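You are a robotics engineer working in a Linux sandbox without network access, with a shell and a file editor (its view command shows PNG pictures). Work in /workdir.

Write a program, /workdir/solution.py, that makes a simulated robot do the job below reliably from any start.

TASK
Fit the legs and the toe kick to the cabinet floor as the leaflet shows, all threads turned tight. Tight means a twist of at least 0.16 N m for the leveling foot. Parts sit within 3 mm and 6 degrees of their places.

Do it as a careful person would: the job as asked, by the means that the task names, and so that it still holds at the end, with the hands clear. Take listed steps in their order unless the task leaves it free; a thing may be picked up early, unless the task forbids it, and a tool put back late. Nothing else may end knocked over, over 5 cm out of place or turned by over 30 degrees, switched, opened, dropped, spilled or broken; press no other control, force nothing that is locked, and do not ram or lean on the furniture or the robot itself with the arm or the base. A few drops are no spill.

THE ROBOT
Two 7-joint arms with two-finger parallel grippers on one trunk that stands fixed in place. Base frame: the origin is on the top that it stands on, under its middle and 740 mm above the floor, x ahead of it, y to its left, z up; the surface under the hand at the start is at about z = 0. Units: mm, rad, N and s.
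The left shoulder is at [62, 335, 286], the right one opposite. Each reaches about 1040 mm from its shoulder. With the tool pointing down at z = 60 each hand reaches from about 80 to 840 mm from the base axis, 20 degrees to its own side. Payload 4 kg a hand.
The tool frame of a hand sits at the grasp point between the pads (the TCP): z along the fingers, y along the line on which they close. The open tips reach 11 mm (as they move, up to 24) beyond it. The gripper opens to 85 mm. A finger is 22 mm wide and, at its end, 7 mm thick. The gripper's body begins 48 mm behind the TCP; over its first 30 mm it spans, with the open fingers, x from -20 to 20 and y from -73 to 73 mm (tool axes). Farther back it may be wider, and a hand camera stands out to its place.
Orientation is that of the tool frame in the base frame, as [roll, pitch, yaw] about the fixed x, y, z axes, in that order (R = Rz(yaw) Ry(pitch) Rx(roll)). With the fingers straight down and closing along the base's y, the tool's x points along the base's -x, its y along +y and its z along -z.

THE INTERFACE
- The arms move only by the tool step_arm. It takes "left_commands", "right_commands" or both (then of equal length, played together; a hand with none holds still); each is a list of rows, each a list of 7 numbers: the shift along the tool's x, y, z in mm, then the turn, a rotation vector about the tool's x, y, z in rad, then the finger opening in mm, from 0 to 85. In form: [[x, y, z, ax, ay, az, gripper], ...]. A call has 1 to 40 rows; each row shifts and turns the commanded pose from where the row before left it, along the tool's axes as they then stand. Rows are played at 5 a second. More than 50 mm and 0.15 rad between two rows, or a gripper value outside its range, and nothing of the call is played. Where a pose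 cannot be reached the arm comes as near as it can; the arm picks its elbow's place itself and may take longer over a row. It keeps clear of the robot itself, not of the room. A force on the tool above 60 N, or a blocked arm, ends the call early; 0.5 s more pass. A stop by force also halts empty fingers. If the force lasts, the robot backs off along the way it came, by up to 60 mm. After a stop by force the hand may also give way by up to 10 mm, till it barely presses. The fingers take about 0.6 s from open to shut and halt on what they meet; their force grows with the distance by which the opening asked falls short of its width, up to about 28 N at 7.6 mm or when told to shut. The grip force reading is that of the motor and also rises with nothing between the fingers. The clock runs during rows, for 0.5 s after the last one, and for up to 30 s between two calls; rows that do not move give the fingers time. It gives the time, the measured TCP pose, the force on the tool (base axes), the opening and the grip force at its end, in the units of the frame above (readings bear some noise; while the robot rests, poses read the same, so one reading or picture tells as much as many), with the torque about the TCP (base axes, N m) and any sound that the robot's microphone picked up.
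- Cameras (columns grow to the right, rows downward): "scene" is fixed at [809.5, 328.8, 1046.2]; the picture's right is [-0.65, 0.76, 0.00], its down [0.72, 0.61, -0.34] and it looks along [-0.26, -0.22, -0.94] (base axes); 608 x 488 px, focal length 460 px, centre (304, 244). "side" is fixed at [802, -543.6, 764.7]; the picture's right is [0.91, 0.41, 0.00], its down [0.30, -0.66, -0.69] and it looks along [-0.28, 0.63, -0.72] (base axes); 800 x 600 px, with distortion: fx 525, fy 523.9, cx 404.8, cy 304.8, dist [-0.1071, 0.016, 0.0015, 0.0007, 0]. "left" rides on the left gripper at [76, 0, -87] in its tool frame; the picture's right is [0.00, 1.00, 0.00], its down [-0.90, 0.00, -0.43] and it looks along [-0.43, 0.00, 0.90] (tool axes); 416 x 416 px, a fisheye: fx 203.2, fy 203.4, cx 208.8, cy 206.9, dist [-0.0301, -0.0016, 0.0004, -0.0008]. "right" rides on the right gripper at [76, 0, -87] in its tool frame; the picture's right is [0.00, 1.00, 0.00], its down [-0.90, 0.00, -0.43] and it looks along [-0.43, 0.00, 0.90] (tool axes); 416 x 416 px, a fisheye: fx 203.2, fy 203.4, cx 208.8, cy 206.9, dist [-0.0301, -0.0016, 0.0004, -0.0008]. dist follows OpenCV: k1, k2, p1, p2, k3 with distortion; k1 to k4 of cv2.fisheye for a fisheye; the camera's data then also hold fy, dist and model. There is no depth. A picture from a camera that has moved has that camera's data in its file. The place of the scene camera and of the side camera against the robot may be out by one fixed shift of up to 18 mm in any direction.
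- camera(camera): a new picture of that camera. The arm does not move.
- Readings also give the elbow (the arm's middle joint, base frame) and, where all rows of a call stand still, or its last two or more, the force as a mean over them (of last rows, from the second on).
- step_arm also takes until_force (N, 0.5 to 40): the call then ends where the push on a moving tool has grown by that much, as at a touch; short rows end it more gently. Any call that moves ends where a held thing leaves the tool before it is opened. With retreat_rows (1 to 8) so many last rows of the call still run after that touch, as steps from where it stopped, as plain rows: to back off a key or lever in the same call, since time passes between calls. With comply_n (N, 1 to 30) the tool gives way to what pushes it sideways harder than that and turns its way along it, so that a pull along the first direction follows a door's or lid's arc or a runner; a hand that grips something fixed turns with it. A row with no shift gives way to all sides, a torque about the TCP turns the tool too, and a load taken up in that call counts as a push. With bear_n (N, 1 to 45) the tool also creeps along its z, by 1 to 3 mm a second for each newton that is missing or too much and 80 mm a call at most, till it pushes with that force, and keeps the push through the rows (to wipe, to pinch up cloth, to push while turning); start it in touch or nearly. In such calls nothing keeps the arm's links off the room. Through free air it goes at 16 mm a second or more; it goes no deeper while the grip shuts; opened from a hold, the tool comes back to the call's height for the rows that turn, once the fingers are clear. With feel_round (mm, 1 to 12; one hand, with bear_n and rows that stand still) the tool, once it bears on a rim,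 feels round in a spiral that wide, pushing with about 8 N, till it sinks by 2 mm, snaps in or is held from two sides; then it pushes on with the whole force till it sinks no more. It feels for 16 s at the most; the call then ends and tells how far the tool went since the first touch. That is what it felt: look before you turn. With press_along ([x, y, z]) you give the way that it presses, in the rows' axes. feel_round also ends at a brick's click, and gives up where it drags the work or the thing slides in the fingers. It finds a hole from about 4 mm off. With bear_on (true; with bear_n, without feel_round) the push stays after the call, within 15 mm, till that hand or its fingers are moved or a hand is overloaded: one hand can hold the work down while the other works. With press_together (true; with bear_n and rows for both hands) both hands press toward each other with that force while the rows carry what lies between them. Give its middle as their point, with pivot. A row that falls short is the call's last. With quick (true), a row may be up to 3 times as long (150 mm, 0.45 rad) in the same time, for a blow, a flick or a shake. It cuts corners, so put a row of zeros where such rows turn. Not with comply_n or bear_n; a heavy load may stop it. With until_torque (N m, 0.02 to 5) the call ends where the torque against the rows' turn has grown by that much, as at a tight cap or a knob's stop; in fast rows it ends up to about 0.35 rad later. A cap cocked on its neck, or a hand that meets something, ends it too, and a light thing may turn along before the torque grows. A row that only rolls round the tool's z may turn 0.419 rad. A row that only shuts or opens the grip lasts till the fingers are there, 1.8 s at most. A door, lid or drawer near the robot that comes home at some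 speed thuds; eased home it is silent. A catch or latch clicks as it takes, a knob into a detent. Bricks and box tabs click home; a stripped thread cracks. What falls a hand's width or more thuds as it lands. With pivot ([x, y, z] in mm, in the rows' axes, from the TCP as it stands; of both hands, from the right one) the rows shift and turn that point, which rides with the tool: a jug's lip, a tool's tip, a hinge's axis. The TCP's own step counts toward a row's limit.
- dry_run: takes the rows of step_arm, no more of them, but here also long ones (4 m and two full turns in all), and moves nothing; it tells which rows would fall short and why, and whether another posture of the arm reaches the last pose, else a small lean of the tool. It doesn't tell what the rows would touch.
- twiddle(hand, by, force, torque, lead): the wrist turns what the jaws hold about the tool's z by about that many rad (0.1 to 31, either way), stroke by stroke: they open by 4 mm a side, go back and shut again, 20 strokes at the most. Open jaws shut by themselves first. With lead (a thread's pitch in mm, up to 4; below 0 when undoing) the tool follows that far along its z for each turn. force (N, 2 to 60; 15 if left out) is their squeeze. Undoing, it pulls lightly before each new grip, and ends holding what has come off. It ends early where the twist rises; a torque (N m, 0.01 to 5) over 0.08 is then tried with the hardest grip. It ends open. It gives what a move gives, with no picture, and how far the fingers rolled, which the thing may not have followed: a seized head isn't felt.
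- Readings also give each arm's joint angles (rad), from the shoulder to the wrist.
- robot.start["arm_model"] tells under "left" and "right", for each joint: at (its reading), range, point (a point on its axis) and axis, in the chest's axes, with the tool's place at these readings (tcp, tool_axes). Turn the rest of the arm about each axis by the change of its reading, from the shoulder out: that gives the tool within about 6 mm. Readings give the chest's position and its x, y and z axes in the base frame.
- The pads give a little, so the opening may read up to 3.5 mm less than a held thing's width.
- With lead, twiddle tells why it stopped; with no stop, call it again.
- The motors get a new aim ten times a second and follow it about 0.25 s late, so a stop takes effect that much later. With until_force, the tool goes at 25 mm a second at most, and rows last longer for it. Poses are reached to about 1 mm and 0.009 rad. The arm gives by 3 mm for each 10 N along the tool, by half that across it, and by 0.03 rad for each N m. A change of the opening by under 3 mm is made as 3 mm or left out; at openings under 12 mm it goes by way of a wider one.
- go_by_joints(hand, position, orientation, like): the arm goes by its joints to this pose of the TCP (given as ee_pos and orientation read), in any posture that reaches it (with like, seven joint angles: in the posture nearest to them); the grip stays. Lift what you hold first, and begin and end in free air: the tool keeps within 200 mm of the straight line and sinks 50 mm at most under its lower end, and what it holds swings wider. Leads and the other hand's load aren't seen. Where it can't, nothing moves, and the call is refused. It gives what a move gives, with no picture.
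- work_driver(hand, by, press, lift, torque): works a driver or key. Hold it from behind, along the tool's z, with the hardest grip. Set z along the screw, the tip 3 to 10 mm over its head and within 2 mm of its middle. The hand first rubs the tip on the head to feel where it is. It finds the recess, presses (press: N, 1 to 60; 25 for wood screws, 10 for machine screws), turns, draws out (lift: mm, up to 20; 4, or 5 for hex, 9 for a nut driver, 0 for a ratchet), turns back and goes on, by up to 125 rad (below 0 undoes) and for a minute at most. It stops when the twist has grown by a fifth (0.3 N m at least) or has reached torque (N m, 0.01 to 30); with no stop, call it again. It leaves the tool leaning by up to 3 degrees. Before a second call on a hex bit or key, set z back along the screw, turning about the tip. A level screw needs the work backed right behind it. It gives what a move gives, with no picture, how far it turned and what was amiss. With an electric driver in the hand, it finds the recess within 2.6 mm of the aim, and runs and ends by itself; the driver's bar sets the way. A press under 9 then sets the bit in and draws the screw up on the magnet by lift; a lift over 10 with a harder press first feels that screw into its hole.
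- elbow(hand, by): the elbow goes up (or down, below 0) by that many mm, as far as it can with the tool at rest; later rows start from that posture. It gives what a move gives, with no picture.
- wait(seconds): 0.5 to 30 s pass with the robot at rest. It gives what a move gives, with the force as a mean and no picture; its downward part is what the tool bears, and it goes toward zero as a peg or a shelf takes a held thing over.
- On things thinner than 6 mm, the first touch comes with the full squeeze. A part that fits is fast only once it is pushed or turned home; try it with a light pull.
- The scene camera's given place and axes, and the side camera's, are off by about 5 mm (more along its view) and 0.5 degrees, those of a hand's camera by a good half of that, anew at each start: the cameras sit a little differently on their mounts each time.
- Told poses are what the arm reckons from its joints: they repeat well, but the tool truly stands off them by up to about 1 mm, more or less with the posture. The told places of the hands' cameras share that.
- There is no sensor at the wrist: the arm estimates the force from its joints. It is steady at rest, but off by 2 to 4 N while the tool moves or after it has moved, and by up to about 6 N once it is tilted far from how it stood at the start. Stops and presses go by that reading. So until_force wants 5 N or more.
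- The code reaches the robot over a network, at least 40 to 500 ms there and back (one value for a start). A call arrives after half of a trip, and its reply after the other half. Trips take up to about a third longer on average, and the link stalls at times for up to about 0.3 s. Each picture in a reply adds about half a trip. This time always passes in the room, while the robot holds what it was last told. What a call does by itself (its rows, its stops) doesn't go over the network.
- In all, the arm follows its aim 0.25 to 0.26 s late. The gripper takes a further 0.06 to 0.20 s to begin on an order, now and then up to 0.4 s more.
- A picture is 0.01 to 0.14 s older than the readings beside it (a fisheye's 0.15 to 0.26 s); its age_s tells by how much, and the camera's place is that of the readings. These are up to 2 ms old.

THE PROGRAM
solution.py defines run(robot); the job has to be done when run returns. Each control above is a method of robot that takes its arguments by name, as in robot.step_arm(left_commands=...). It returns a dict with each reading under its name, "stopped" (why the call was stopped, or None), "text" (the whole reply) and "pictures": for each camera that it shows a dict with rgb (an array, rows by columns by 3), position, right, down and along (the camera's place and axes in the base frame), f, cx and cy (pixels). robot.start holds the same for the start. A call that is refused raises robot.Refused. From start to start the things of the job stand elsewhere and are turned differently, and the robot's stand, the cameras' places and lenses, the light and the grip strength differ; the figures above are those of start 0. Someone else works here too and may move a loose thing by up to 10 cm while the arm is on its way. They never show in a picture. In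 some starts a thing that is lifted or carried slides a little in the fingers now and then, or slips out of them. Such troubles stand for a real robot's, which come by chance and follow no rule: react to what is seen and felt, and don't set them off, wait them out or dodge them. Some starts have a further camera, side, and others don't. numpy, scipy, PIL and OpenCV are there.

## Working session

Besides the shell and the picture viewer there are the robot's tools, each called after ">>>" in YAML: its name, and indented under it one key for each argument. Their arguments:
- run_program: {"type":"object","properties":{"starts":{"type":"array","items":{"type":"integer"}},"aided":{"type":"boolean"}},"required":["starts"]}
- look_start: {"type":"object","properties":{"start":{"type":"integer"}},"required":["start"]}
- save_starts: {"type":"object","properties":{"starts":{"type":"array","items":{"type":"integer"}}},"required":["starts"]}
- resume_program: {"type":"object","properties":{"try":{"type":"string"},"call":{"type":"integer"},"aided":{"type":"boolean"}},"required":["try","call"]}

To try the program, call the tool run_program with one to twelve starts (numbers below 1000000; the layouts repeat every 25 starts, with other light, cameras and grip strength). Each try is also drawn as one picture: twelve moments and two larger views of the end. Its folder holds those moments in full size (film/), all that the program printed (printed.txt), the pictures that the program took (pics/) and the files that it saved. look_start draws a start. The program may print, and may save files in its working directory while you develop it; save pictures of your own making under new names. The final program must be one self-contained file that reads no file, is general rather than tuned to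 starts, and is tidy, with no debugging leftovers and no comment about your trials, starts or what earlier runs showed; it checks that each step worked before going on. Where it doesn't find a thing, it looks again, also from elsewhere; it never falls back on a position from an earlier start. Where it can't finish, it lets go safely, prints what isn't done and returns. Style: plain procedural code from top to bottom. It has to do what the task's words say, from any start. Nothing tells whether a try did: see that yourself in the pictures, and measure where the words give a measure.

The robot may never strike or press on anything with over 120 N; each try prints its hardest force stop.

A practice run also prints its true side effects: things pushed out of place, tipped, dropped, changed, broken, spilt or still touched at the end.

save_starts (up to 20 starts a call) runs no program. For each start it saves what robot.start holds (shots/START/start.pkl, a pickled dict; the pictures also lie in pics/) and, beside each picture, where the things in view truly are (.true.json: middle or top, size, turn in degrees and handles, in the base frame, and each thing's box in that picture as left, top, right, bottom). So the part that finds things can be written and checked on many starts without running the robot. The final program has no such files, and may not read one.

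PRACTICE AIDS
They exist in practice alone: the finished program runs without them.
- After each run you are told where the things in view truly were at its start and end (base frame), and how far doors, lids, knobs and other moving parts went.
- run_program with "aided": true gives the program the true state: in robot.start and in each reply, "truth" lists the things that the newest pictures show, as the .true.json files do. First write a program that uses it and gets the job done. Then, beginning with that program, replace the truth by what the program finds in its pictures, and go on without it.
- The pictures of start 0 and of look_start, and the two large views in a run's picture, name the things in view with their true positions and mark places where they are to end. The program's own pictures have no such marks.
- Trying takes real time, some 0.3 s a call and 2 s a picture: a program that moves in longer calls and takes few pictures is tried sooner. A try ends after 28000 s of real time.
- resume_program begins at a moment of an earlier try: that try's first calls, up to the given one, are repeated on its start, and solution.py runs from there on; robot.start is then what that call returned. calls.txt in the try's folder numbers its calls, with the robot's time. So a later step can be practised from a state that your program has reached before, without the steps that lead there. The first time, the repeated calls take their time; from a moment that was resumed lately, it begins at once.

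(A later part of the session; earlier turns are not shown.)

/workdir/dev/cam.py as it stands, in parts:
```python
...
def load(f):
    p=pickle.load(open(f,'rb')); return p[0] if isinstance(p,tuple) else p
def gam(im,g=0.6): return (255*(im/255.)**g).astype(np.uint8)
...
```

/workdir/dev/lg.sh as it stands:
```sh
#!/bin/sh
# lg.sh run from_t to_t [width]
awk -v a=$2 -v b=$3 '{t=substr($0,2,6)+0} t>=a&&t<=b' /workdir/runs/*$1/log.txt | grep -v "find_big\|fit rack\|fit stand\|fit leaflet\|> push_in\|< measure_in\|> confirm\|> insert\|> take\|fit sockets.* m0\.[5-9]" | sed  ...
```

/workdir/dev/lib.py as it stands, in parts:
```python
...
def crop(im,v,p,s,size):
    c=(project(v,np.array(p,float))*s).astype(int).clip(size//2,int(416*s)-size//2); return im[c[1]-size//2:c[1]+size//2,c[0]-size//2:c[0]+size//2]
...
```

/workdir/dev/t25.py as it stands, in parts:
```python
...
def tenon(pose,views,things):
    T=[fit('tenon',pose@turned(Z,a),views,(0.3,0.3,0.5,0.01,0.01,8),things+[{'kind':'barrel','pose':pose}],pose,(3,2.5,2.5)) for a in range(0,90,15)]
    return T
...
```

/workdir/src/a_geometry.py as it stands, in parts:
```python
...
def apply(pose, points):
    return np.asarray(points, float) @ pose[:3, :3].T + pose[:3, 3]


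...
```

```bash
cd /workdir; dev/lg.sh 022_start39 200 330 140 | grep -v "lower\|< push" | tail -24 | cut -c1-125; cd dev; python3 - <<'E'
from lib import *
C=pickle.load(open('/tmp/tenon.pkl','rb')); ims=[]
for key in (('39',81),('39',89),('39',136),('45',130),('34',106),('33',129),('39',152),('52',144)):
    r,n,k,P,vs,things,ty,dy=[c for c in C if c[:2]==key][0]; v=vs[-1]
    im=cv2.resize(gam(v['rgb'][...,::-1],0.6),None,fx=4,fy=4,interpolation=cv2.INTER_CUBIC); ims.append(crop(im,v,apply(P,(0,0,35)),4,380))
cv2.imwrite('/workdir/v.png',np.vstack([np.hstack(ims[:4]),np.hstack(ims[4:])]))
E
```

```text
[245.6 #91] * right {'until_force': 6} p [437.5 85.7 135.9] F [-1.3 -0.3 0.1] w 31.0 dt2.1 row 6: TOUCH
[253.9 #92] * right {'bear_n': 10, 'feel_round': 3} p [436.3 86.8 113.9] F [-0.3 0.5 1.5] w 31.0 dt8.3 the right tool went si
[257.7 #95] < insert => True
[257.7 #96] fit tube 1 (437.5 83.8 17.8|y90.0 t0.2) m0.92 d [-0. -0.1 -0.2] err[-0.7 -1.1 -0.2] dyaw -2.0 tt 0
[257.7 #96] < confirm => True
[257.7 #96] > fit_part tube 0
[257.7 #96] < choose tube 0 => [tube(676.9 -225.0 -0.4|y-8.0 t0.3) plan<right w32 o56 cost0.2 lean0> True]
[257.7 #96] > inspect right tube(676.9 -225.0 -0.4|y-8.0 t0.3)
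[267.7 #102] refine tube 2 (676.1 -225.4 -0.2|y-10.0 t0.0) m0.91 d [-0.8 -0.4 0.2] err[0.1 -1.4 -0.2] dyaw 0.0 tt 0
[267.7 #102] < choose tube 0 => [tube(676.1 -225.4 -0.2|y-10.0 t0.0) plan<right w32 o56 cost0.2 lean0> True]
[272.7 #104] fit tube 1 (675.8 -225.1 -0.2|y-10.0 t0.2) m0.94 d [-0.3 0.3 -0.1] err[-0.1 -1.2 -0.2] dyaw 0.0 tt 0
[280.2 #108] < take => True
[285.5 #112] refine tube 1 (552.0 81.7 76.1|y0.2 t0.3) m0.95 d [0.1 -0.6 0.6] err[-0.1 -0.5 0.1] dyaw 0.2 tt 0
[296.2 #119] < insert => True
[296.2 #120] fit tube 1 (581.6 84.0 17.7|y0.0 t0.3) m0.79 d [-0.1 0. -0.3] err[-0.6 -1.1 -0.3] dyaw 0.0 tt 0
[296.2 #120] < confirm => True
[296.2 #120] > fit_part tube 3
[296.2 #120] < choose tube 3 => [tube(460.8 -344.3 3.8|y21.0 t0.1) plan<right w32 o56 cost0.0 lean0> True]
[296.2 #120] > inspect right tube(460.8 -344.3 3.8|y21.0 t0.1)
[305.6 #126] refine tube 2 (461.0 -344.4 3.5|y15.4 t0.1) m0.93 d [0.2 -0. -0.3] err[0. -1.4 -0.5] dyaw 11.4 tt 0
[305.6 #126] < choose tube 3 => [tube(461.0 -344.4 3.5|y15.4 t0.1) plan<right w32 o56 cost0.0 lean0> True]
[312.7 #128] fit tube 1 (460.6 -343.9 3.6|y15.4 t0.1) m0.90 d [-0.4 0.5 0. ] err[-0.5 -0.9 -0.4] dyaw 11.4 tt 0
[320.7 #132] < take => True
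[326.9 #136] refine tube 1 (408.0 -135.9 75.4|y86.1 t0.6) m0.85 d [-1.2 -1.7 0.7] err[-0.5 -1.7 0.4] dyaw 7.1 tt 1
```

View /workdir/v.png

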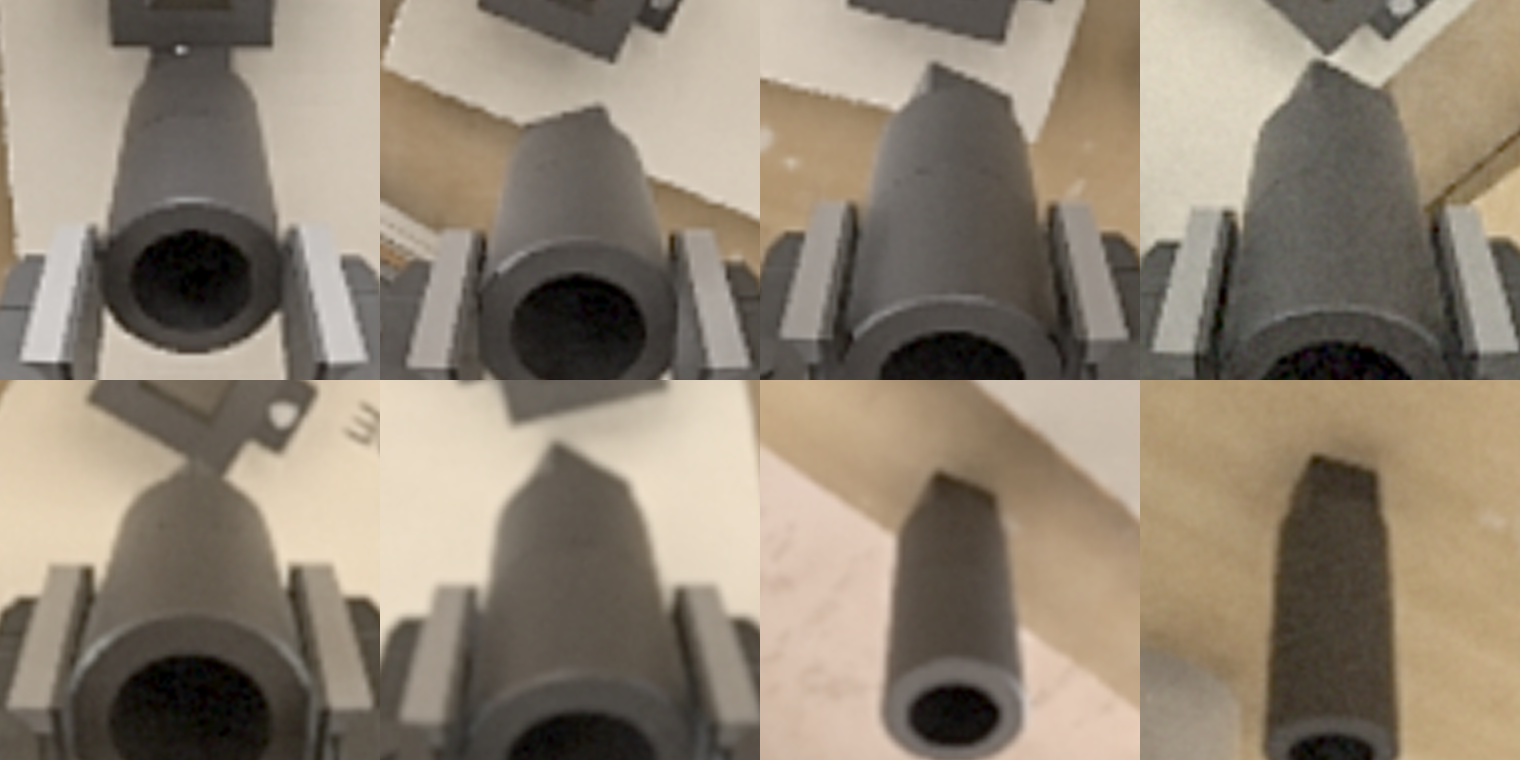

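```bash
cd /workdir; ls; wc -l src/*.py; cat mk.sh; cat src/a_geometry.py src/b_things.py
```

```text
dev
lst.py
m_scene.png
mk.sh
pics
runs
shots
solution.py
src
start0
v.png
v2.png
v3.png
  146 src/a_geometry.py
  101 src/b_things.py
  187 src/c_sight.py
  207 src/d_search.py
  113 src/e_motion.py
  211 src/f_plans.py
  199 src/g_looks.py
  418 src/h_job.py
 1582 total
#!/bin/sh
cd /workdir; cat src/[a-z]_*.py "$@" > solution.py; python3 -m pyflakes solution.py 2>/dev/null | head; python3 -c "import ast;ast.parse(open('/workdir/solution.py').read())"
"""Fits the legs and the toe kick to a cabinet floor.

Order of the leaflet: four leg tubes into the sockets, two rings over the tubes of the toe kick
side, four leveling feet screwed tight, the toe kick board hooked into the rings.

Every thing is a model made of convex solids. The hand cameras find the models in their pictures;
the same models tell which grips are free. Lengths are in mm, and a pose is a 4 x 4 matrix.
"""
import functools
import itertools

import cv2
import numpy as np
from numpy.linalg import inv as inverse
from scipy import ndimage
from scipy.spatial.transform import Rotation

X, Y, Z = np.eye(3)
HANDS = ("left", "right")


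# ---------------------------------------------------------------- poses

def frame(place=(0, 0, 0), turn=(0, 0, 0)):
    """The pose with this place and this rotation vector."""
    pose = np.eye(4)
    pose[:3, :3] = cv2.Rodrigues(np.array(turn, float))[0]
    pose[:3, 3] = place
    return pose


def turned(axis, degrees):
    return frame(turn=np.asarray(axis) * np.radians(degrees))


def apply(pose, points):
    return np.asarray(points, float) @ pose[:3, :3].T + pose[:3, 3]


def unit(vectors):
    return vectors / (np.linalg.norm(vectors, axis=-1, keepdims=True) + 1e-12)


def rotation_vector(matrix):
    return Rotation.from_matrix(matrix[:3, :3]).as_rotvec()


def swing(start, end):
    """The rotation vector of the shortest turn from one direction to another."""
    axis = np.cross(start, end)
    if np.linalg.norm(axis) < 1e-9:
        axis = np.cross(start, X if abs(start[0]) < 0.9 else Y) * 1e-9
    return axis / np.linalg.norm(axis) * np.arctan2(np.linalg.norm(axis), start @ end)


def yaw_of(pose):
    return np.degrees(np.arctan2(pose[1, 0] - pose[0, 1], pose[0, 0] + pose[1, 1]))


def tilt_of(pose):
    return np.degrees(np.arccos(np.clip(pose[2, 2], -1, 1)))


# ---------------------------------------------------------------- models

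def rectangle(x0, x1, y0, y1):
    return np.array([[x0, y0], [x1, y0], [x1, y1], [x0, y1]], float)


def circle(radius, corners=24):
    angles = np.arange(corners) * 2 * np.pi / corners
    return radius * np.stack([np.cos(angles), np.sin(angles)], 1)


def edge_samples(starts, ends, first, second, spacing):
    """Rows of: point, direction of its edge, and the two vectors that belong to that edge."""
    rows = []
    for a, b, u, v in zip(starts, ends, first, second):
        count = int(np.linalg.norm(b - a) / spacing + 0.987)
        points = a + (np.arange(count)[:, None] + 0.5) / max(count, 1) * (b - a)
        rows.append(np.hstack([points, np.tile(np.r_[unit(b - a), u, v], (count, 1))]))
    return np.vstack(rows).reshape(-1, 4, 3)


def prism(outline, z0, z1, pose=np.eye(4), spacing=2.5):
    """A convex solid: an anticlockwise outline drawn up from z0 to z1, then put at the pose."""
    count = len(outline)
    low, high = (apply(pose, np.c_[outline, np.full(count, z)]) for z in (z0, z1))
    up = np.tile(pose[:3, 2], (count, 1))
    sides = unit(np.cross(np.roll(low, -1, 0) - low, up))
    normals = np.vstack([sides, up[0], -up[0]])
    edges = edge_samples(np.vstack([low, high, low]),
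                         np.vstack([np.roll(low, -1, 0), np.roll(high, -1, 0), high]),
                         np.vstack([sides, sides, sides]),
                         np.vstack([-up, up, np.roll(sides, 1, 0)]), spacing)
    corners = np.vstack([low, high])
    radius = np.linalg.norm(corners - corners.mean(0), axis=1).max()
    return {"normals": normals, "offsets": (corners @ normals.T).max(0), "edges": edges,
            "hull": np.vstack([corners, edges[::4, 0]]) if radius > 50 else corners,
            "middle": corners.mean(0), "radius": radius}


def opening_rim(outline, z, pose=np.eye(4), spacing=2.0):
    """The rim of a dark opening in a face that looks along the pose's z."""
    points = apply(pose, np.c_[outline, np.full(len(outline), z)])
    ends = np.roll(points, -1, 0)
    up = np.tile(pose[:3, 2], (len(points), 1))
    return edge_samples(points, ends, up, unit(np.cross(ends - points, up)), spacing)


def model(solids, rims=(), contrast="light", dark=True):
    """Solids, rims of openings in them, the map that outlines them, and whether they are dark in it."""
    hull = np.vstack([solid["hull"] for solid in solids])
    ends = np.cumsum([len(solid["hull"]) for solid in solids])
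    middle = (hull.min(0) + hull.max(0)) / 2
    return {"solids": list(solids), "edges": np.vstack([solid["edges"] for solid in solids]),
            "rims": np.vstack(list(rims) + [np.zeros((0, 4, 3))]), "contrast": contrast, "dark": dark,
            "hull": hull, "spans": list(zip(np.r_[0, ends[:-1]], ends)), "middle": middle,
            "radius": np.linalg.norm(hull - middle, axis=1).max()}


def distance_to(shape, pose, points):
    """How far each point lies outside the shape (at least); below zero inside it."""
    local = apply(inverse(pose), points)
    return np.min([(local @ solid["normals"].T - solid["offsets"]).max(-1)
                   for solid in shape["solids"]], axis=0)


def entry_of_rays(shape, pose, origin, ends):
    """The share of the way from origin to each end at which the ray meets the shape, or inf."""
    back = inverse(pose)
    origin = apply(back, origin)
    rays = apply(back, ends) - origin
    squares = (rays * rays).sum(1)
    entry = np.full(len(rays), np.inf)
    for solid in shape["solids"]:
        towards = solid["middle"] - origin
        near = np.nonzero(towards @ towards - np.maximum(rays @ towards, 0) ** 2 / squares
                          < solid["radius"] ** 2)[0]
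        if len(near):
            rates = rays[near] @ solid["normals"].T + 1e-12
            shares = (solid["offsets"] - solid["normals"] @ origin) / rates
            first = np.where(rates < 0, shares, 0).max(1).clip(0)
            last = np.where(rates > 0, shares, np.inf).min(1)
            entry[near] = np.minimum(entry[near], np.where(first < last, first, np.inf))
    return entry


# ---------------------------------------------------------------- the things of the job

SOCKETS = [(72, 105), (72, -105), (-72, 105), (-72, -105)]      # the first two: toe kick side
PANEL_TOP, SOCKET_TOP, TUBE_LENGTH, FOOT_LENGTH, BOARD_HEIGHT = 18, 40, 90, 42, 85
THREAD, TONGUE = 12, 14.5           # how far a foot screws in, and a tongue goes into its slot
SLOT = (29.7, 0, 20)                # the mouth of a ring's slot


def socket_solids(x, y):
    at = frame((x, y, 0))
    solids = [prism(rectangle(-22, 35.6 if x > 0 else 22, -22, 22), PANEL_TOP, SOCKET_TOP, at),
              prism(rectangle(-12, 12, -36, 36), PANEL_TOP, 21, at)]
    if x > 0:
        solids += [prism(rectangle(24, 35.6, side - 2.6, side + 2.6), 30, 46, at)
                   for side in (-19.4, 19.4)]
    return solids


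def lobes():
    """Six pointed bars whose ends are the twelve lobes of a foot's head."""
    half = np.array([[21.8, -5.5], [24.3, -1], [24.3, 1], [21.8, 5.5]])
    return [prism(np.vstack([half, -half]), 28.5, 41.3, turned(Z, angle)) for angle in range(0, 180, 30)]


def hook_solids(y):
    """Plate, bridge and tongue."""
    return [prism(rectangle(-7.6, -6, y - 13.5, y + 13.5), 42, 66.5, spacing=1.5),
            prism(rectangle(-15.5, -6, y - 9.2, y + 9.2), 43, 51.4, spacing=1.5),
            prism(rectangle(-15.5, -11.9, y - 9.2, y + 9.2), 27.5, 51.4, spacing=1.5)]


SLAB = prism(rectangle(-6, 6, -150, 150), 0, BOARD_HEIGHT, spacing=4)
SHAPES = {
    "tube": model([prism(rectangle(-10.8, 10.8, -10.8, 10.8), 0, 22, spacing=1.2),
                   prism(circle(15.9), 22, TUBE_LENGTH)], [opening_rim(circle(10.3), TUBE_LENGTH)]),
    "ring": model([prism(circle(20.5), 0, 20), prism(rectangle(17.5, 35.4, -15.1, 15.1), 0, 20)],
                  [opening_rim(rectangle(27, 32.4, -10.7, 10.7), 20), opening_rim(circle(16.6), 20)],
                  contrast="woody"),
    "foot": model([prism(circle(9.4, 16), 0, 29), prism(circle(19.5, 12), 29, FOOT_LENGTH)] + lobes()),
    "slab": model([SLAB]),
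    "hooks": model(hook_solids(105) + hook_solids(-105), contrast="bright"),
    "board": model([SLAB] + hook_solids(105) + hook_solids(-105), contrast="blue", dark=False),
    "sockets": model(sum((socket_solids(x, y) for x, y in SOCKETS), [])),
    "floor": model([prism(rectangle(-130, 130, -150, 150), 0, PANEL_TOP, spacing=8)]
                   + sum((socket_solids(x, y) for x, y in SOCKETS), [])),
    "rack": model([prism(rectangle(-150, 150, -130, 130), 0, 34, spacing=8),
                   prism(rectangle(-124, -96, -66, 46), 34, 52, spacing=200)], dark=False),
    "stand": model([prism(rectangle(-95, 95, -100, 100), 0, 20, spacing=8)], dark=False),
    "leaflet": model([prism(np.array([[-96, 0], [97, 0], [-96, 266]]), -210, 210, turned(X, 90), 12)],
                     dark=False),
    "arm base": model([prism(circle(52, 12), 0, 340, spacing=100)]),
}
FLAT_TOPS = {"floor": PANEL_TOP, "rack": 34, "stand": 20}
TALL_THINGS = ("board", "leaflet", "arm base")
# How a part can rest: its tilt, how deep it stands in a hole, and the odds of that.
RESTS = {"tube": [(0, 0, 1), (0, 16, 1), (90, 0, 1), (180, 0, 0.8)], "ring": [(0, 0, 1), (90, 0, 0.8)],
         "foot": [(0, 0, 1), (0, 28, 1), (61, 0, 1), (90, 0, 1), (180, 0, 0.9)],
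         "board": [(0, 0, 1), (90, 0, 0.9), (-80, 0, 0.9)]}
# The places on a part that a look at it is aimed at.
MARKS = {"tube": [(0, 0, 45)], "ring": [(20, 0, 20)], "foot": [(0, 0, 30)],
         "board": [(-16, 105, 52), (-16, -105, 52)]}
LIKE_TURNS = {"tube": (0, 22, 45, 67), "foot": (0, 10, 20), "ring": (0,)}
DARK_PARTS = {"tube": "tube", "ring": "ring", "foot": "foot", "floor": "sockets", "board": "hooks"}


# ---------------------------------------------------------------- the gripper

def finger_tip(opening):
    """How far the finger tips reach beyond the TCP."""
    return np.sqrt(57.5 ** 2 - (opening / 2 - 5.7) ** 2) - 33.2


@functools.lru_cache(maxsize=None)
def gripper_shape(opening):
    """The gripper with its wrist and camera in the tool frame, at an opening in whole mm."""
    tip, pad = finger_tip(opening), opening / 2
    joint = np.array([pad + 7.5, tip - 44.3])
    closing = np.arcsin(36.8 / 57.5) - np.arcsin((pad - 5.7) / 57.5)
    crank = np.array([30.6, -84]) + 31.8 * np.array([np.cos(closing - 0.13), np.sin(closing - 0.13)])
    pins = np.array([joint, joint + (18.2, -6.8), crank, (30.6, -84), (13, -77.5)])
    links = (pins[:, None] + circle(7, 8)).reshape(-1, 2)
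    finger = np.array([[pad, tip], [pad + 7.5, tip], [pad + 14, tip - 38], [pad, tip - 42]])
    across = np.array([[0, 0, 1, 0], [1, 0, 0, 0], [0, 1, 0, 0], [0, 0, 0, 1]], float)
    solids = []
    for side in (1, -1):
        for outline, half in ((finger, 11), (links, 20)):
            hull = cv2.convexHull((outline * (side, 1)).astype(np.float32))[:, 0].astype(float)
            solids.append(prism(hull, -half, half, across, 6))
    solids.append(prism(circle(1, 12) * (38, 44), -140, -63, spacing=12))
    seen = model(solids)
    solids += [prism(rectangle(40, 100, -24, 24), -122, -72, spacing=8),        # camera and bracket
               prism(rectangle(20, 80, -8, 8), -122, -72, spacing=15),
               prism(rectangle(40, 100, -46, 46), -165, -128, spacing=12),      # housing behind it
               prism(rectangle(-59, -30, -17, 17), -118, -74, spacing=8),       # box opposite to it
               prism(circle(50, 12), -260, -125, spacing=30), prism(circle(72, 12), -350, -260, spacing=30)]
    return {"seen": seen, "whole": model(solids), "points": model(solids)["edges"][:, 0]}


SHAPES["gripper"] = gripper_shape(85)["whole"]
```

```bash
cd /workdir; cat src/c_sight.py
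```

```text
# ---------------------------------------------------------------- pictures

def project(view, points, camera=None):
    """Where points lie in a hand camera's fisheye picture."""
    camera = view["camera"] if camera is None else camera
    local = (points - camera[:3, 3]) @ camera[:3, :3]
    off_axis = np.hypot(local[..., 0], local[..., 1]) + 1e-9
    angle = np.minimum(np.arctan2(off_axis, local[..., 2]), 1.5)
    k, square = view["dist"], angle * angle
    scale = angle * (1 + square * (k[0] + square * (k[1] + square * (k[2] + square * k[3])))) / off_axis
    return local[..., :2] * scale[..., None] * view["focal"] + view["centre"]


def sample(image, pixels, smooth=cv2.INTER_LINEAR):
    """The image's values at a two-dimensional array of pixels; zero outside it."""
    return cv2.remap(image, pixels.astype(np.float32), None, smooth)


def paint(mask, view, shape, pose, lowest=-np.inf):
    """Fills the shape's silhouette into a mask, without what lies under the lowest height."""
    points = apply(pose, shape["hull"])
    points[:, 2] = np.maximum(points[:, 2], lowest)
    pixels = np.round(project(view, points) * 16).astype(np.int32)
    for first, last in shape["spans"]:
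        cv2.fillConvexPoly(mask, cv2.convexHull(pixels[first:last]), 1, cv2.LINE_8, 4)
    return mask


def widened(mask, pixels):
    return cv2.dilate(mask, cv2.getStructuringElement(cv2.MORPH_ELLIPSE, (2 * pixels + 1,) * 2))


def view_of(picture, hand, tool, opening):
    told = frame(picture["position"])
    axes = np.stack([picture["right"], picture["down"], picture["along"]], 1)
    told[:3, :3] = Rotation.from_matrix(axes).as_matrix()
    return {"hand": hand, "told": told, "camera": told, "tool": tool, "opening": opening,
            "rgb": picture["rgb"], "dist": np.array(picture["dist"], float),
            "focal": np.array([picture["f"], picture.get("fy", picture["f"])], float),
            "centre": np.array([picture["cx"], picture["cy"]], float)}


def unhidden(view, margin):
    """The pixels inside the lens circle that the own gripper leaves free."""
    height, width = view["rgb"].shape[:2]
    gripper = gripper_shape(int(np.clip(round(view["opening"]), 0, 85)))["seen"]
    hidden = widened(paint(np.zeros((height, width), np.uint8), view, gripper, view["tool"]), margin)
    rows, columns = np.ogrid[:height, :width]
    return (hidden == 0) & (np.hypot(columns - width / 2, rows - height / 2) < 0.475 * width)


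def wood_colour(views):
    """The colour that this camera gives the table's wood."""
    spots = np.stack(np.meshgrid(np.arange(200, 680, 10), np.arange(-520, 520, 10), [0]), -1)[:, :, 0]
    colours = []
    for view in views:
        pixels = project(view, spots)
        colours.append(sample(view["rgb"], pixels)[sample(unhidden(view, 12).astype(np.uint8), pixels) > 0])
    colours = np.vstack(colours).astype(float)
    warmth = (colours[:, 0] - colours[:, 2]) / (colours[:, 0] + colours[:, 2] + 20)
    return np.median(colours[warmth > np.median(warmth)], axis=0)


def develop(job, view):
    """Adds the camera's true pose and the maps that the searches use, measured against the wood."""
    view["camera"] = view["told"] @ job["mounts"][view["hand"]]
    red, green, blue = np.moveaxis(cv2.GaussianBlur(view["rgb"].astype(np.float32), (0, 0), 0.7)
                                   / job["wood"][view["hand"]].astype(np.float32), 2, 0)
    grey = (blue + 0.02) / (red + 0.02)
    view["bright"], view["blue"] = (red + green + blue) / 3, blue
    view["woody"] = (1.75 * red - blue) / 0.75
    view["light"] = (view["woody"] + view["bright"]) / 2
    view["dark"] = (np.clip(np.maximum(0.66 - view["light"], grey - red - 0.54) / 0.2, 0, 1)
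                    * np.clip(0.4 + np.maximum((grey - 1.03) / 0.3, (0.34 - red) / 0.2), 0.3, 1))
    view["pale"] = np.clip((view["light"] - 0.9) / 0.35, 0, 1)
    view["paper"] = np.clip((grey - 1.2) / 0.15, 0, 1)
    view["white"] = np.clip((blue - 1.5) / 0.4, 0, 1) * view["paper"]
    view["orange"] = 0.35 + 0.65 * np.clip((0.93 - grey) / 0.09, 0, 1) * np.clip(red / 0.2 - 2.7, 0, 1)
    view["free"] = unhidden(view, 3).astype(np.float32)
    return view


# ---------------------------------------------------------------- fitting a model to its edges

def outline(shape, pose, view, others):
    """The points of the shape's visible outline and rims (own frame), the way out of it, and
    which of the points belong to the outline."""
    eye = view["camera"][:3, 3]
    own_eye = apply(inverse(pose), eye)
    edges, rims = shape["edges"], shape["rims"]
    facing = np.einsum("nij,nj->ni", edges[:, 2:], edges[:, 0] - own_eye)
    edges = edges[facing[:, 0] * facing[:, 1] < 0]
    rims = rims[(rims[:, 2] * unit(rims[:, 0] - own_eye)).sum(1) < -0.3]
    both = np.vstack([edges, rims])
    points, is_edge = both[:, 0], np.arange(len(both)) < len(edges)
    out = unit(np.cross(both[:, 1], points - own_eye))
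    out *= np.sign((out * (both[:, 3] + both[:, 2] * is_edge[:, None])).sum(1))[:, None]
    pixel = np.linalg.norm(points - own_eye, axis=1, keepdims=True) / view["focal"][0]
    beside = apply(pose, points + 3 * pixel * out)
    good = np.where(is_edge, np.isinf(entry_of_rays(shape, pose, eye, beside))
                    & np.isinf(entry_of_rays(shape, pose, eye, apply(pose, points + 0.3 * out))),
                    entry_of_rays(shape, pose, eye, apply(pose, points)) > 0.995)
    for other in others:
        entry = entry_of_rays(SHAPES[other["kind"]], other["pose"], eye, beside)
        good &= entry > 0.995
        if other["kind"] in DARK_PARTS:
            good &= ~is_edge | np.isinf(entry_of_rays(SHAPES[DARK_PARTS[other["kind"]]],
                                                      other["pose"], eye, beside))
    return points[good], out[good], is_edge[good]


def find_edges(view, shape, points, out, is_edge, reach):
    """Looks along the way out for the step from dark to light. Gives pixel, normal and weight."""
    pixels = project(view, points)
    normals = unit(project(view, points + 0.5 * out) - pixels)
    steps = np.arange(-reach, reach + 0.01, 0.5)
    track = pixels[:, None] + normals[:, None] * steps[:, None]
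    slope = np.gradient(np.where(is_edge[:, None], sample(view[shape["contrast"]], track, cv2.INTER_CUBIC),
                                 sample(view["bright"], track, cv2.INTER_CUBIC)), 0.5, axis=1)
    if not shape["dark"]:
        slope = 2 * np.abs(slope)
    best = (slope * np.exp(-0.5 * (steps / reach) ** 2))[:, 1:-1].argmax(1) + 1
    before, peak, after = (slope[np.arange(len(best)), best + shift] for shift in (-1, 0, 1))
    offset = steps[best] + np.clip(0.25 * (before - after) / np.minimum(before - 2 * peak + after, -1e-6),
                                   -0.5, 0.5)
    free = sample(view["free"], track).min(1) > 0.99
    weight = (peak >= np.maximum(before, after)) * np.clip((peak - 0.025) / 0.06, 0, 1)
    return (pixels + normals * offset[:, None])[free], normals[free], weight[free], free


def solve(shape, poses_at, views, slack, reaches, others=()):
    """Finds the values for which poses_at(values, view) = (camera, thing) fits the edges.

    slack tells how far from zero each value may well be. Also gives the share of the outline
    that lies on an edge in the end.
    """
    slack = np.array(slack, float)
    values, nudges, matched = np.zeros(len(slack)), np.diag(np.minimum(slack * 0.01, 1e-2)), 0
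    for reach in reaches:
        matrix, pull = np.diag(slack ** -2), -values * slack ** -2
        good = total = 0
        for view in views:
            camera, pose = poses_at(values, view)
            moved = dict(view, camera=camera)
            points, out, is_edge = outline(shape, pose, moved, others)
            if len(points) < 4:
                continue
            found, normals, weight, free = find_edges(moved, shape, apply(pose, points),
                                                      out @ pose[:3, :3].T, is_edge, reach)
            misses = np.array([((found - project(view, apply(pose, points[free]), camera)) * normals).sum(1)
                               for camera, pose in (poses_at(values + nudge, view)
                                                    for nudge in [0, *nudges])])
            rates = (misses[0] - misses[1:]) / nudges.diagonal()[:, None]
            good, total = good + (weight * (np.abs(misses[0]) < 1)).sum(), total + len(weight)
            weight = weight / (1 + (5 * misses[0] / reach) ** 2)
            matrix += (rates * weight) @ rates.T
            pull += (rates * weight) @ misses[0]
        values = values + np.linalg.solve(matrix, pull)
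        matched = good / max(total, 30)
    return values, matched


def fit(kind, pose, views, slack, others=(), about=None, reaches=(5, 4, 3, 2.5, 2.5)):
    """Fits a thing's pose. slack: mm along and degrees round the axes of the frame `about`."""
    if about is None:
        about = frame(apply(pose, SHAPES[kind]["middle"]))
    local = inverse(about) @ pose

    def poses_at(values, view):
        return view["camera"], about @ frame(values[:3], np.radians(values[3:])) @ local

    values, matched = solve(SHAPES[kind], poses_at, views, slack, reaches, others)
    return poses_at(values, views[0])[1], matched


def calibrate(job, hand, floor, views):
    """Finds how the hand's camera sits on its mount, together with the floor's pose."""
    def poses_at(values, view):
        return (view["camera"] @ frame(values[:3], np.radians(values[3:6])),
                floor @ frame((*values[6:8], 0), Z * np.radians(values[8])))

    values, matched = solve(SHAPES["sockets"], poses_at, views, [4, 4, 5, 0.4, 0.4, 0.4, 15, 15, 5],
                            (9, 8, 6, 4, 3, 2.5, 2.5))
    job["mounts"][hand] = job["mounts"][hand] @ frame(values[:3], np.radians(values[3:6]))
    return poses_at(values, views[0])[1], matched
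```

```bash
cd /workdir; cat src/d_search.py src/e_motion.py
```

```text
# ---------------------------------------------------------------- searching the table

CELL = 5
TABLE = np.stack(np.meshgrid(np.arange(40, 801, CELL), np.arange(-680, 681, CELL), indexing="ij"), -1)


def border(half_x, half_y, out):
    return opening_rim(rectangle(-half_x - out, half_x + out, -half_y - out, half_y + out), 0)[:, 0, :2]


def leaflet_sides(height, half):
    return [(97 - height * 193 / 266, side * half) for side in (1, -1)]


# What a big thing looks like from above: map, height, points, weight.
TEMPLATES = {
    "floor": [("white", 18, border(130, 150, -8), 0.6), ("white", 18, border(130, 150, 8), -0.6),
              ("dark", 34, SOCKETS, 0.3), ("dark", 34, [(102, 105), (102, -105)], 0.15),
              ("dark", 34, [(-102, 105), (-102, -105)], -0.15)],
    "rack": [("pale", 34, border(150, 130, -8), 1), ("pale", 34, border(150, 130, 8), -1),
             ("dark", 34, [(15, 0), (100, 0), (15, -85), (100, -85)], 0.4)],
    "stand": [("pale", 18, border(95, 100, -8), 1), ("pale", 18, border(95, 100, 8), -1),
              ("dark", 18, [(45, 45), (45, -45), (-45, 45), (-45, -45)], 0.4)],
    "leaflet": [("paper", 5, [(x, y) for y in range(-200, 201, 10)], weight)
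                for x, weight in ((90, 0.4), (107, -0.4))]
    + [("paper", height, leaflet_sides(height, half), weight)
       for height in (18, 34, 60, 90, 130) for half, weight in ((205, 0.12), (218, -0.12))],
}


def layer(views, key, height, cells=TABLE):
    """A map of the level at that height: the mean of what the views show there."""
    points = np.dstack([cells, np.full(cells.shape[:2], height)]).astype(np.float32)
    total = weights = 0
    for view in views:
        pixels = project(view, points)
        offset = view["camera"][:3, 3] - points
        weight = sample(view["free"], pixels) * offset[..., 2] ** 2 / (offset * offset).sum(-1)
        total, weights = total + weight * sample(view[key], pixels), weights + weight
    return (total / np.maximum(weights, 1.2)).astype(np.float32)


def find_big(kind, views, things=()):
    """The pose on the table at which a big thing's template fits best, and how well."""
    parts = TEMPLATES[kind] + [("taken", 0, 0.85 * SHAPES[kind]["edges"][::5, 0, :2], -3)]
    layers = {name: layer(views, *name) for name in {part[:2] for part in TEMPLATES[kind]}}
    layers["taken", 0] = np.any([np.zeros(TABLE.shape[:2])] + [
        distance_to(SHAPES[thing["kind"]], thing["pose"], np.dstack([TABLE, np.full(TABLE.shape[:2], 5)])) < 0
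        for thing in things], axis=0).astype(np.float32)
    best, pose, half = -np.inf, None, 50
    for heading in range(0, 360, 3):
        turn, score = turned(Z, heading), 0
        for key, height, points, weight in parts:
            cells = np.round(np.array(points) @ turn[:2, :2].T / CELL).astype(int) + half
            kernel = np.zeros((2 * half + 1,) * 2, np.float32)
            np.add.at(kernel, tuple(cells.T), weight / len(cells))
            score = score + cv2.filter2D(layers[key, height], -1, kernel, borderType=cv2.BORDER_CONSTANT)
        if score.max() > best:
            best = score.max()
            pose = frame((*TABLE.reshape(-1, 2)[score.argmax()], 0)) @ turn
    pose, _ = fit("sockets" if kind == "floor" else kind, pose, views, [5, 5, 0.01, 0.01, 0.01, 2], things)
    return pose, best


def top_below(things, place):
    """The height of the table, or of the flat thing, under a place."""
    return max([0] + [FLAT_TOPS[thing["kind"]] for thing in things if thing["kind"] in FLAT_TOPS
                      and distance_to(SHAPES[thing["kind"]], thing["pose"], [[*place[:2], 10]])[0] < -6])


def patches_at(views, things, place, half, key="dark"):
    """Small pictures round a place: +1 where the colour is seen, -1 where it is not, and 0 where
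    the place is hidden or a known thing accounts for the colour."""
    size, patches = 80, []
    for view in views:
        towards = place - view["camera"][:3, 3]
        distance = np.linalg.norm(towards)
        camera = frame(view["camera"][:3, 3], swing(Z, towards / distance))
        focal = distance * size / (2 * half)
        spread = (np.dstack(np.meshgrid(np.arange(size), np.arange(size))) - size / 2 + 1e-3) / focal
        angle = np.linalg.norm(spread, axis=2, keepdims=True)
        points = apply(camera, distance * np.dstack([spread / angle * np.sin(angle), np.cos(angle)]))
        pixels = project(view, points)
        known = sample(view["free"], pixels)
        if known[30:50, 30:50].mean() < 0.3 or towards[2] > -0.45 * distance:
            continue
        for thing in things:
            if thing["kind"] in TALL_THINGS:
                known *= entry_of_rays(SHAPES[thing["kind"]], thing["pose"], camera[:3, 3],
                                       points.reshape(-1, 3)).reshape(size, size) > 1
        patch = {"camera": camera, "focal": np.array([focal, focal]), "centre": size / 2,
                 "dist": np.zeros(4), "distance": distance}
        colour = sample(view[key], pixels)
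        if key == "dark":
            explained = np.zeros((size, size), np.uint8)
            for thing in things:
                if thing["kind"] in DARK_PARTS:
                    paint(explained, patch, SHAPES[DARK_PARTS[thing["kind"]]], thing["pose"])
            known *= 1 - widened(explained, 1)
        patches.append(dict(patch, votes=(2 * colour - 1) * known, known=known))
    return sorted(patches, key=lambda patch: patch["distance"])[:8]


def votes_for(kind, pose, patches, lowest=0):
    """The votes under the thing's silhouettes, and the most that there could have been."""
    votes = known = 0
    for patch in patches:
        inside = paint(np.zeros(patch["votes"].shape, np.uint8), patch, SHAPES[kind], pose, lowest) > 0
        votes, known = votes + patch["votes"][inside].sum(), known + patch["known"][inside].sum()
    return votes, known


def climb(kind, pose, patches, lowest, steps, freedoms=(0, 1, 5)):
    """Shifts and turns the thing, by ever smaller steps, for as long as it gains votes."""
    best, nudges = votes_for(kind, pose, patches, lowest)[0], np.eye(6)[list(freedoms)]
    for step in steps:
        for _ in range(5):
            before = best
            for nudge in np.vstack([nudges, -nudges]) * step:
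                middle = apply(pose, SHAPES[kind]["middle"])
                tried = (frame(middle + nudge[:3], nudge[3:] / SHAPES[kind]["radius"])
                         @ frame(-middle) @ pose)
                votes = votes_for(kind, tried, patches, lowest)[0]
                if votes > best and apply(tried, SHAPES[kind]["hull"])[:, 2].min() > -3:
                    best, pose = votes, tried
            if best == before:
                break
    return best, pose


def resting(kind, place, top, heading, tilt, roll=0):
    """The pose of a part that rests on a level, with its middle over the place."""
    shape = SHAPES[kind]
    pose = (turned(Z, heading) @ turned(Y if kind == "board" else X, tilt) @ turned(Z, roll)
            @ frame(-shape["middle"]))
    return frame((*place[:2], top - apply(pose, shape["hull"])[:, 2].min())) @ pose


def refine(kind, pose, views, things, slack=(3, 3, 3, 6, 6, 12), about=None, reaches=(5, 4, 3, 2.5, 2.5)):
    """Fits a part to its edges, trying the turns about its axis that look alike from afar."""
    if kind == "board":
        return fit(kind, pose, views, np.minimum(slack, (9, 9, 9, 0.2, 0.2, 1.5)), things, about, reaches)
    pose, _ = fit(kind, pose, views, slack, things, about, reaches[:2])
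    tries = [(*fit(kind, pose @ turned(Z, angle), views, slack, things, about, reaches[2:]), angle)
             for angle in LIKE_TURNS[kind]]
    return max(tries, key=lambda tried: tried[1] + 0.02 * (tried[2] == 0))[:2]


def alike(kind, first, second, limit=5):
    """Whether two poses put a part in the same place, whatever a round one's turn about its axis."""
    marks = [(0, 0, 0), (0, 0, 30)] + [(30, 0, 0)] * (kind in ("ring", "board"))
    return np.linalg.norm(apply(first, marks) - apply(second, marks), axis=1).max() < limit


def identify(place, kinds, views, things):
    """The part that best explains the dark patch, or the board's orange one, at a place, or None."""
    patches = patches_at(views, things, place, *((230, "orange") if "board" in kinds else (75, "dark")))
    if len(patches) < 2:
        return None
    top, found = top_below(things, place), []
    for kind in kinds:
        for tilt, sunk, odds in RESTS[kind]:
            headings = range(0, 360, 10) if kind in ("ring", "board") or tilt % 180 else [0]
            poses = [resting(kind, place, top - sunk, heading, tilt) for heading in headings if top >= sunk]
            for first in range(0, len(poses), 6):
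                pose = max(poses[first:first + 6], key=lambda pose: votes_for(kind, pose, patches[:5], top)[0])
                found.append((*climb(kind, pose, patches, top, (8, 4, 2)), kind, odds))
    found.sort(key=lambda item: -item[0] * item[3])
    found = [item for rank, item in enumerate(found)
             if not any(item[2] == other[2] and alike(item[2], item[1], other[1]) for other in found[:rank])]
    found = found[:6] + [(*climb(kind, pose, patches, top, (6, 3, 1.5), range(6)), kind, 0.75)
                         for _, pose, kind, _ in found[:2]]
    best, near = None, sorted(views, key=lambda view: np.linalg.norm(view["camera"][:3, 3] - place))[:8]
    for votes, pose, kind, odds in found:
        if votes < max(0.7 * found[0][0], 150):
            continue
        pose, matched = refine(kind, pose, near, things)
        votes, known = votes_for(kind, pose, patches, top)
        merit = votes * (0.3 + matched) * odds
        if best is None or merit > best["merit"]:
            best = {"kind": kind, "pose": pose, "merit": merit, "matched": matched,
                    "purity": votes / max(known, 1)}
    return best


def lumps(views, things, cells, key="dark", radius=35):
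    """The middles of lumps of a colour that no known thing accounts for, strongest first."""
    heights = np.arange(10, 115 if key == "orange" else 90, 12)
    volume = np.dstack([layer(views, key, height, cells) for height in heights])
    points = np.concatenate(np.broadcast_arrays(cells[:, :, None], heights[:, None] * [1, 1]), -1)[..., :3]
    for thing in things:
        near = np.linalg.norm(points - thing["pose"][:3, 3], axis=-1) < 2 * SHAPES[thing["kind"]]["radius"]
        near &= volume > 0.1
        volume[near] *= distance_to(SHAPES[thing["kind"]], thing["pose"], points[near]) > (
            8 if thing["kind"] not in ("rack", "stand") else 0)
    volume = np.clip(volume - 0.35, 0, 1)
    smooth = ndimage.gaussian_filter(volume.sum(2), 2)
    spots = []
    for cell in np.argwhere((smooth == ndimage.maximum_filter(smooth, radius // 5)) & (smooth > 0.3)):
        place = points[cell[0], cell[1], 0]
        for _ in range(3):
            weights = volume * (np.linalg.norm(points[..., :2] - place[:2], axis=-1) < radius)
            place = np.tensordot(weights, points, 3) / weights.sum()
        spots.append((smooth[tuple(cell)], place))
    return [place for _, place in sorted(spots, key=lambda spot: -spot[0])]


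# ---------------------------------------------------------------- the arms

UPPER_ARM, FOREARM, WRIST_BEHIND = 420.9, 314.3, 309.5
SIDE = {"left": 1, "right": -1}


def pointing_down(place, heading=0.0, lean=0.0):
    """A tool pose with the camera towards the heading; a lean raises the camera's side."""
    return frame(place) @ turned(Z, heading) @ turned(X, 180) @ turned(Y, lean)


def tool_pose(job, hand):
    pose = frame(job["last"][hand + "_ee_pos"])
    pose[:3, :3] = Rotation.from_euler("xyz", job["last"][hand + "_orientation"]).as_matrix()
    return pose


def joints_of(job, hand):
    return np.array(job["last"][hand + "_joint angles"], float)


def arm_of(start, hand):
    told = start["arm_model"][hand]
    chest = frame(start["chest position"])
    chest[:3, :3] = np.array(start["chest axes"]).T
    tool = frame(told["tcp"])
    tool[:3, :3] = Rotation.from_matrix(np.array(told["tool_axes"]).T).as_matrix()
    points = apply(chest, told["point"])
    return {"at": np.array(told["at"]), "range": np.array(told["range"]), "tool": chest @ tool,
            "points": points, "axes": unit(np.array(told["axis"]) @ chest[:3, :3].T),
            "shoulder": np.r_[points[0, :2], points[1, 2]]}


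def forward(arm, joints):
    """The tool's pose at these joint angles."""
    pose = np.eye(4)
    for point, axis, angle in zip(arm["points"], arm["axes"], joints - arm["at"]):
        pose = pose @ frame(point, axis * angle) @ frame(-point)
    return pose @ arm["tool"]


def posture(arm, poses):
    """The joint angles for tool poses, with the elbow straight above the line to the wrist."""
    def dot(a, b):
        return (a * b).sum(-1)

    along, across = poses[..., :3, 2], -poses[..., :3, 1]
    wrist = poses[..., :3, 3] - WRIST_BEHIND * along - arm["shoulder"]
    span, out = np.linalg.norm(wrist, axis=-1), unit(wrist * (1, 1, 0))
    rise = np.arcsin(wrist[..., 2] / span) + np.arccos(
        np.clip((UPPER_ARM ** 2 + span ** 2 - FOREARM ** 2) / (2 * UPPER_ARM * span), -1, 1))
    upper = np.cos(rise)[..., None] * out + np.sin(rise)[..., None] * Z
    fore, elbow_axis = unit(wrist - UPPER_ARM * upper), np.cross(Z, out)
    hinge = unit(np.cross(fore, along))
    side = np.sign(arm["shoulder"][1])
    return np.stack([-side * np.arctan2(out[..., 1], out[..., 0]), np.pi / 2 - rise, 0 * rise,
                     np.arccos(dot(upper, fore).clip(-1, 1)),
                     side * np.arctan2(dot(hinge, np.cross(fore, elbow_axis)), dot(hinge, elbow_axis)),
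                     np.arccos(dot(fore, along).clip(-1, 1)),
                     side * np.arctan2(dot(across, np.cross(along, hinge)), dot(across, hinge))], axis=-1)


def strain(arm, poses):
    """How hard each pose is for the arm: 0 with ease, infinite near a stop or a singular posture."""
    angles = posture(arm, poses)
    angles[..., [0, 4, 6]] = np.abs(angles[..., [0, 4, 6]])
    shares = np.array([(angles[..., joint] - easy) / (limit - easy) for joint, easy, limit in (
        (0, 0.8, 1.3), (1, 0.3, 0.1), (3, 0.9, 0.45), (3, 2.1, 2.42), (4, 0.7, 1.5),
        (5, 0.7, 0.35), (5, 1.7, 1.92), (6, 1.2, 2.7))]).clip(0)
    return np.where(shares.max(0) < 1, (shares ** 2).sum(0), np.inf)


def line(start, end, step):
    """Evenly spaced poses from start to end."""
    shift, turn = end[:3, 3] - start[:3, 3], rotation_vector(end @ inverse(start))
    count = int(max(np.linalg.norm(shift) / step, np.linalg.norm(turn) / 0.12)) + 1
    return [frame(start[:3, 3] + shift * share, turn * share) @ frame(-start[:3, 3]) @ start
            for share in np.arange(1, count + 1) / count]


def play(job, hand, poses, opening=None, **options):
    """Moves the tool through the poses. Returns why it stopped early, or None."""
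    if opening is not None:
        job["opening"][hand] = float(opening)
    before, rows = tool_pose(job, hand), []
    for pose in poses:
        step = inverse(before) @ pose
        rows.append([*step[:3, 3].tolist(), *rotation_vector(step).tolist(), job["opening"][hand]])
        before = pose
    for first in range(0, len(rows), 40):
        job["last"] = job["robot"].step_arm(**{hand + "_commands": rows[first:first + 40]}, **options)
        if job["last"]["stopped"]:
            return job["last"]["stopped"]
    return None


def move(job, hand, goal, opening=None, step=30, **options):
    """A straight move."""
    return play(job, hand, line(tool_pose(job, hand), goal, step) + ([] if options else [goal]),
                opening, **options)


def swing_to(job, hand, goal):
    """A move by the joints, through free air. Returns why it failed, or None."""
    try:
        job["last"] = job["robot"].go_by_joints(
            hand=hand, position=goal[:3, 3].tolist(), like=posture(job["arms"][hand], goal).tolist(),
            orientation=Rotation.from_matrix(goal[:3, :3]).as_euler("xyz").tolist())
    except job["robot"].Refused as refusal:
        return f"refused: {refusal}"
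    return job["last"]["stopped"]
```

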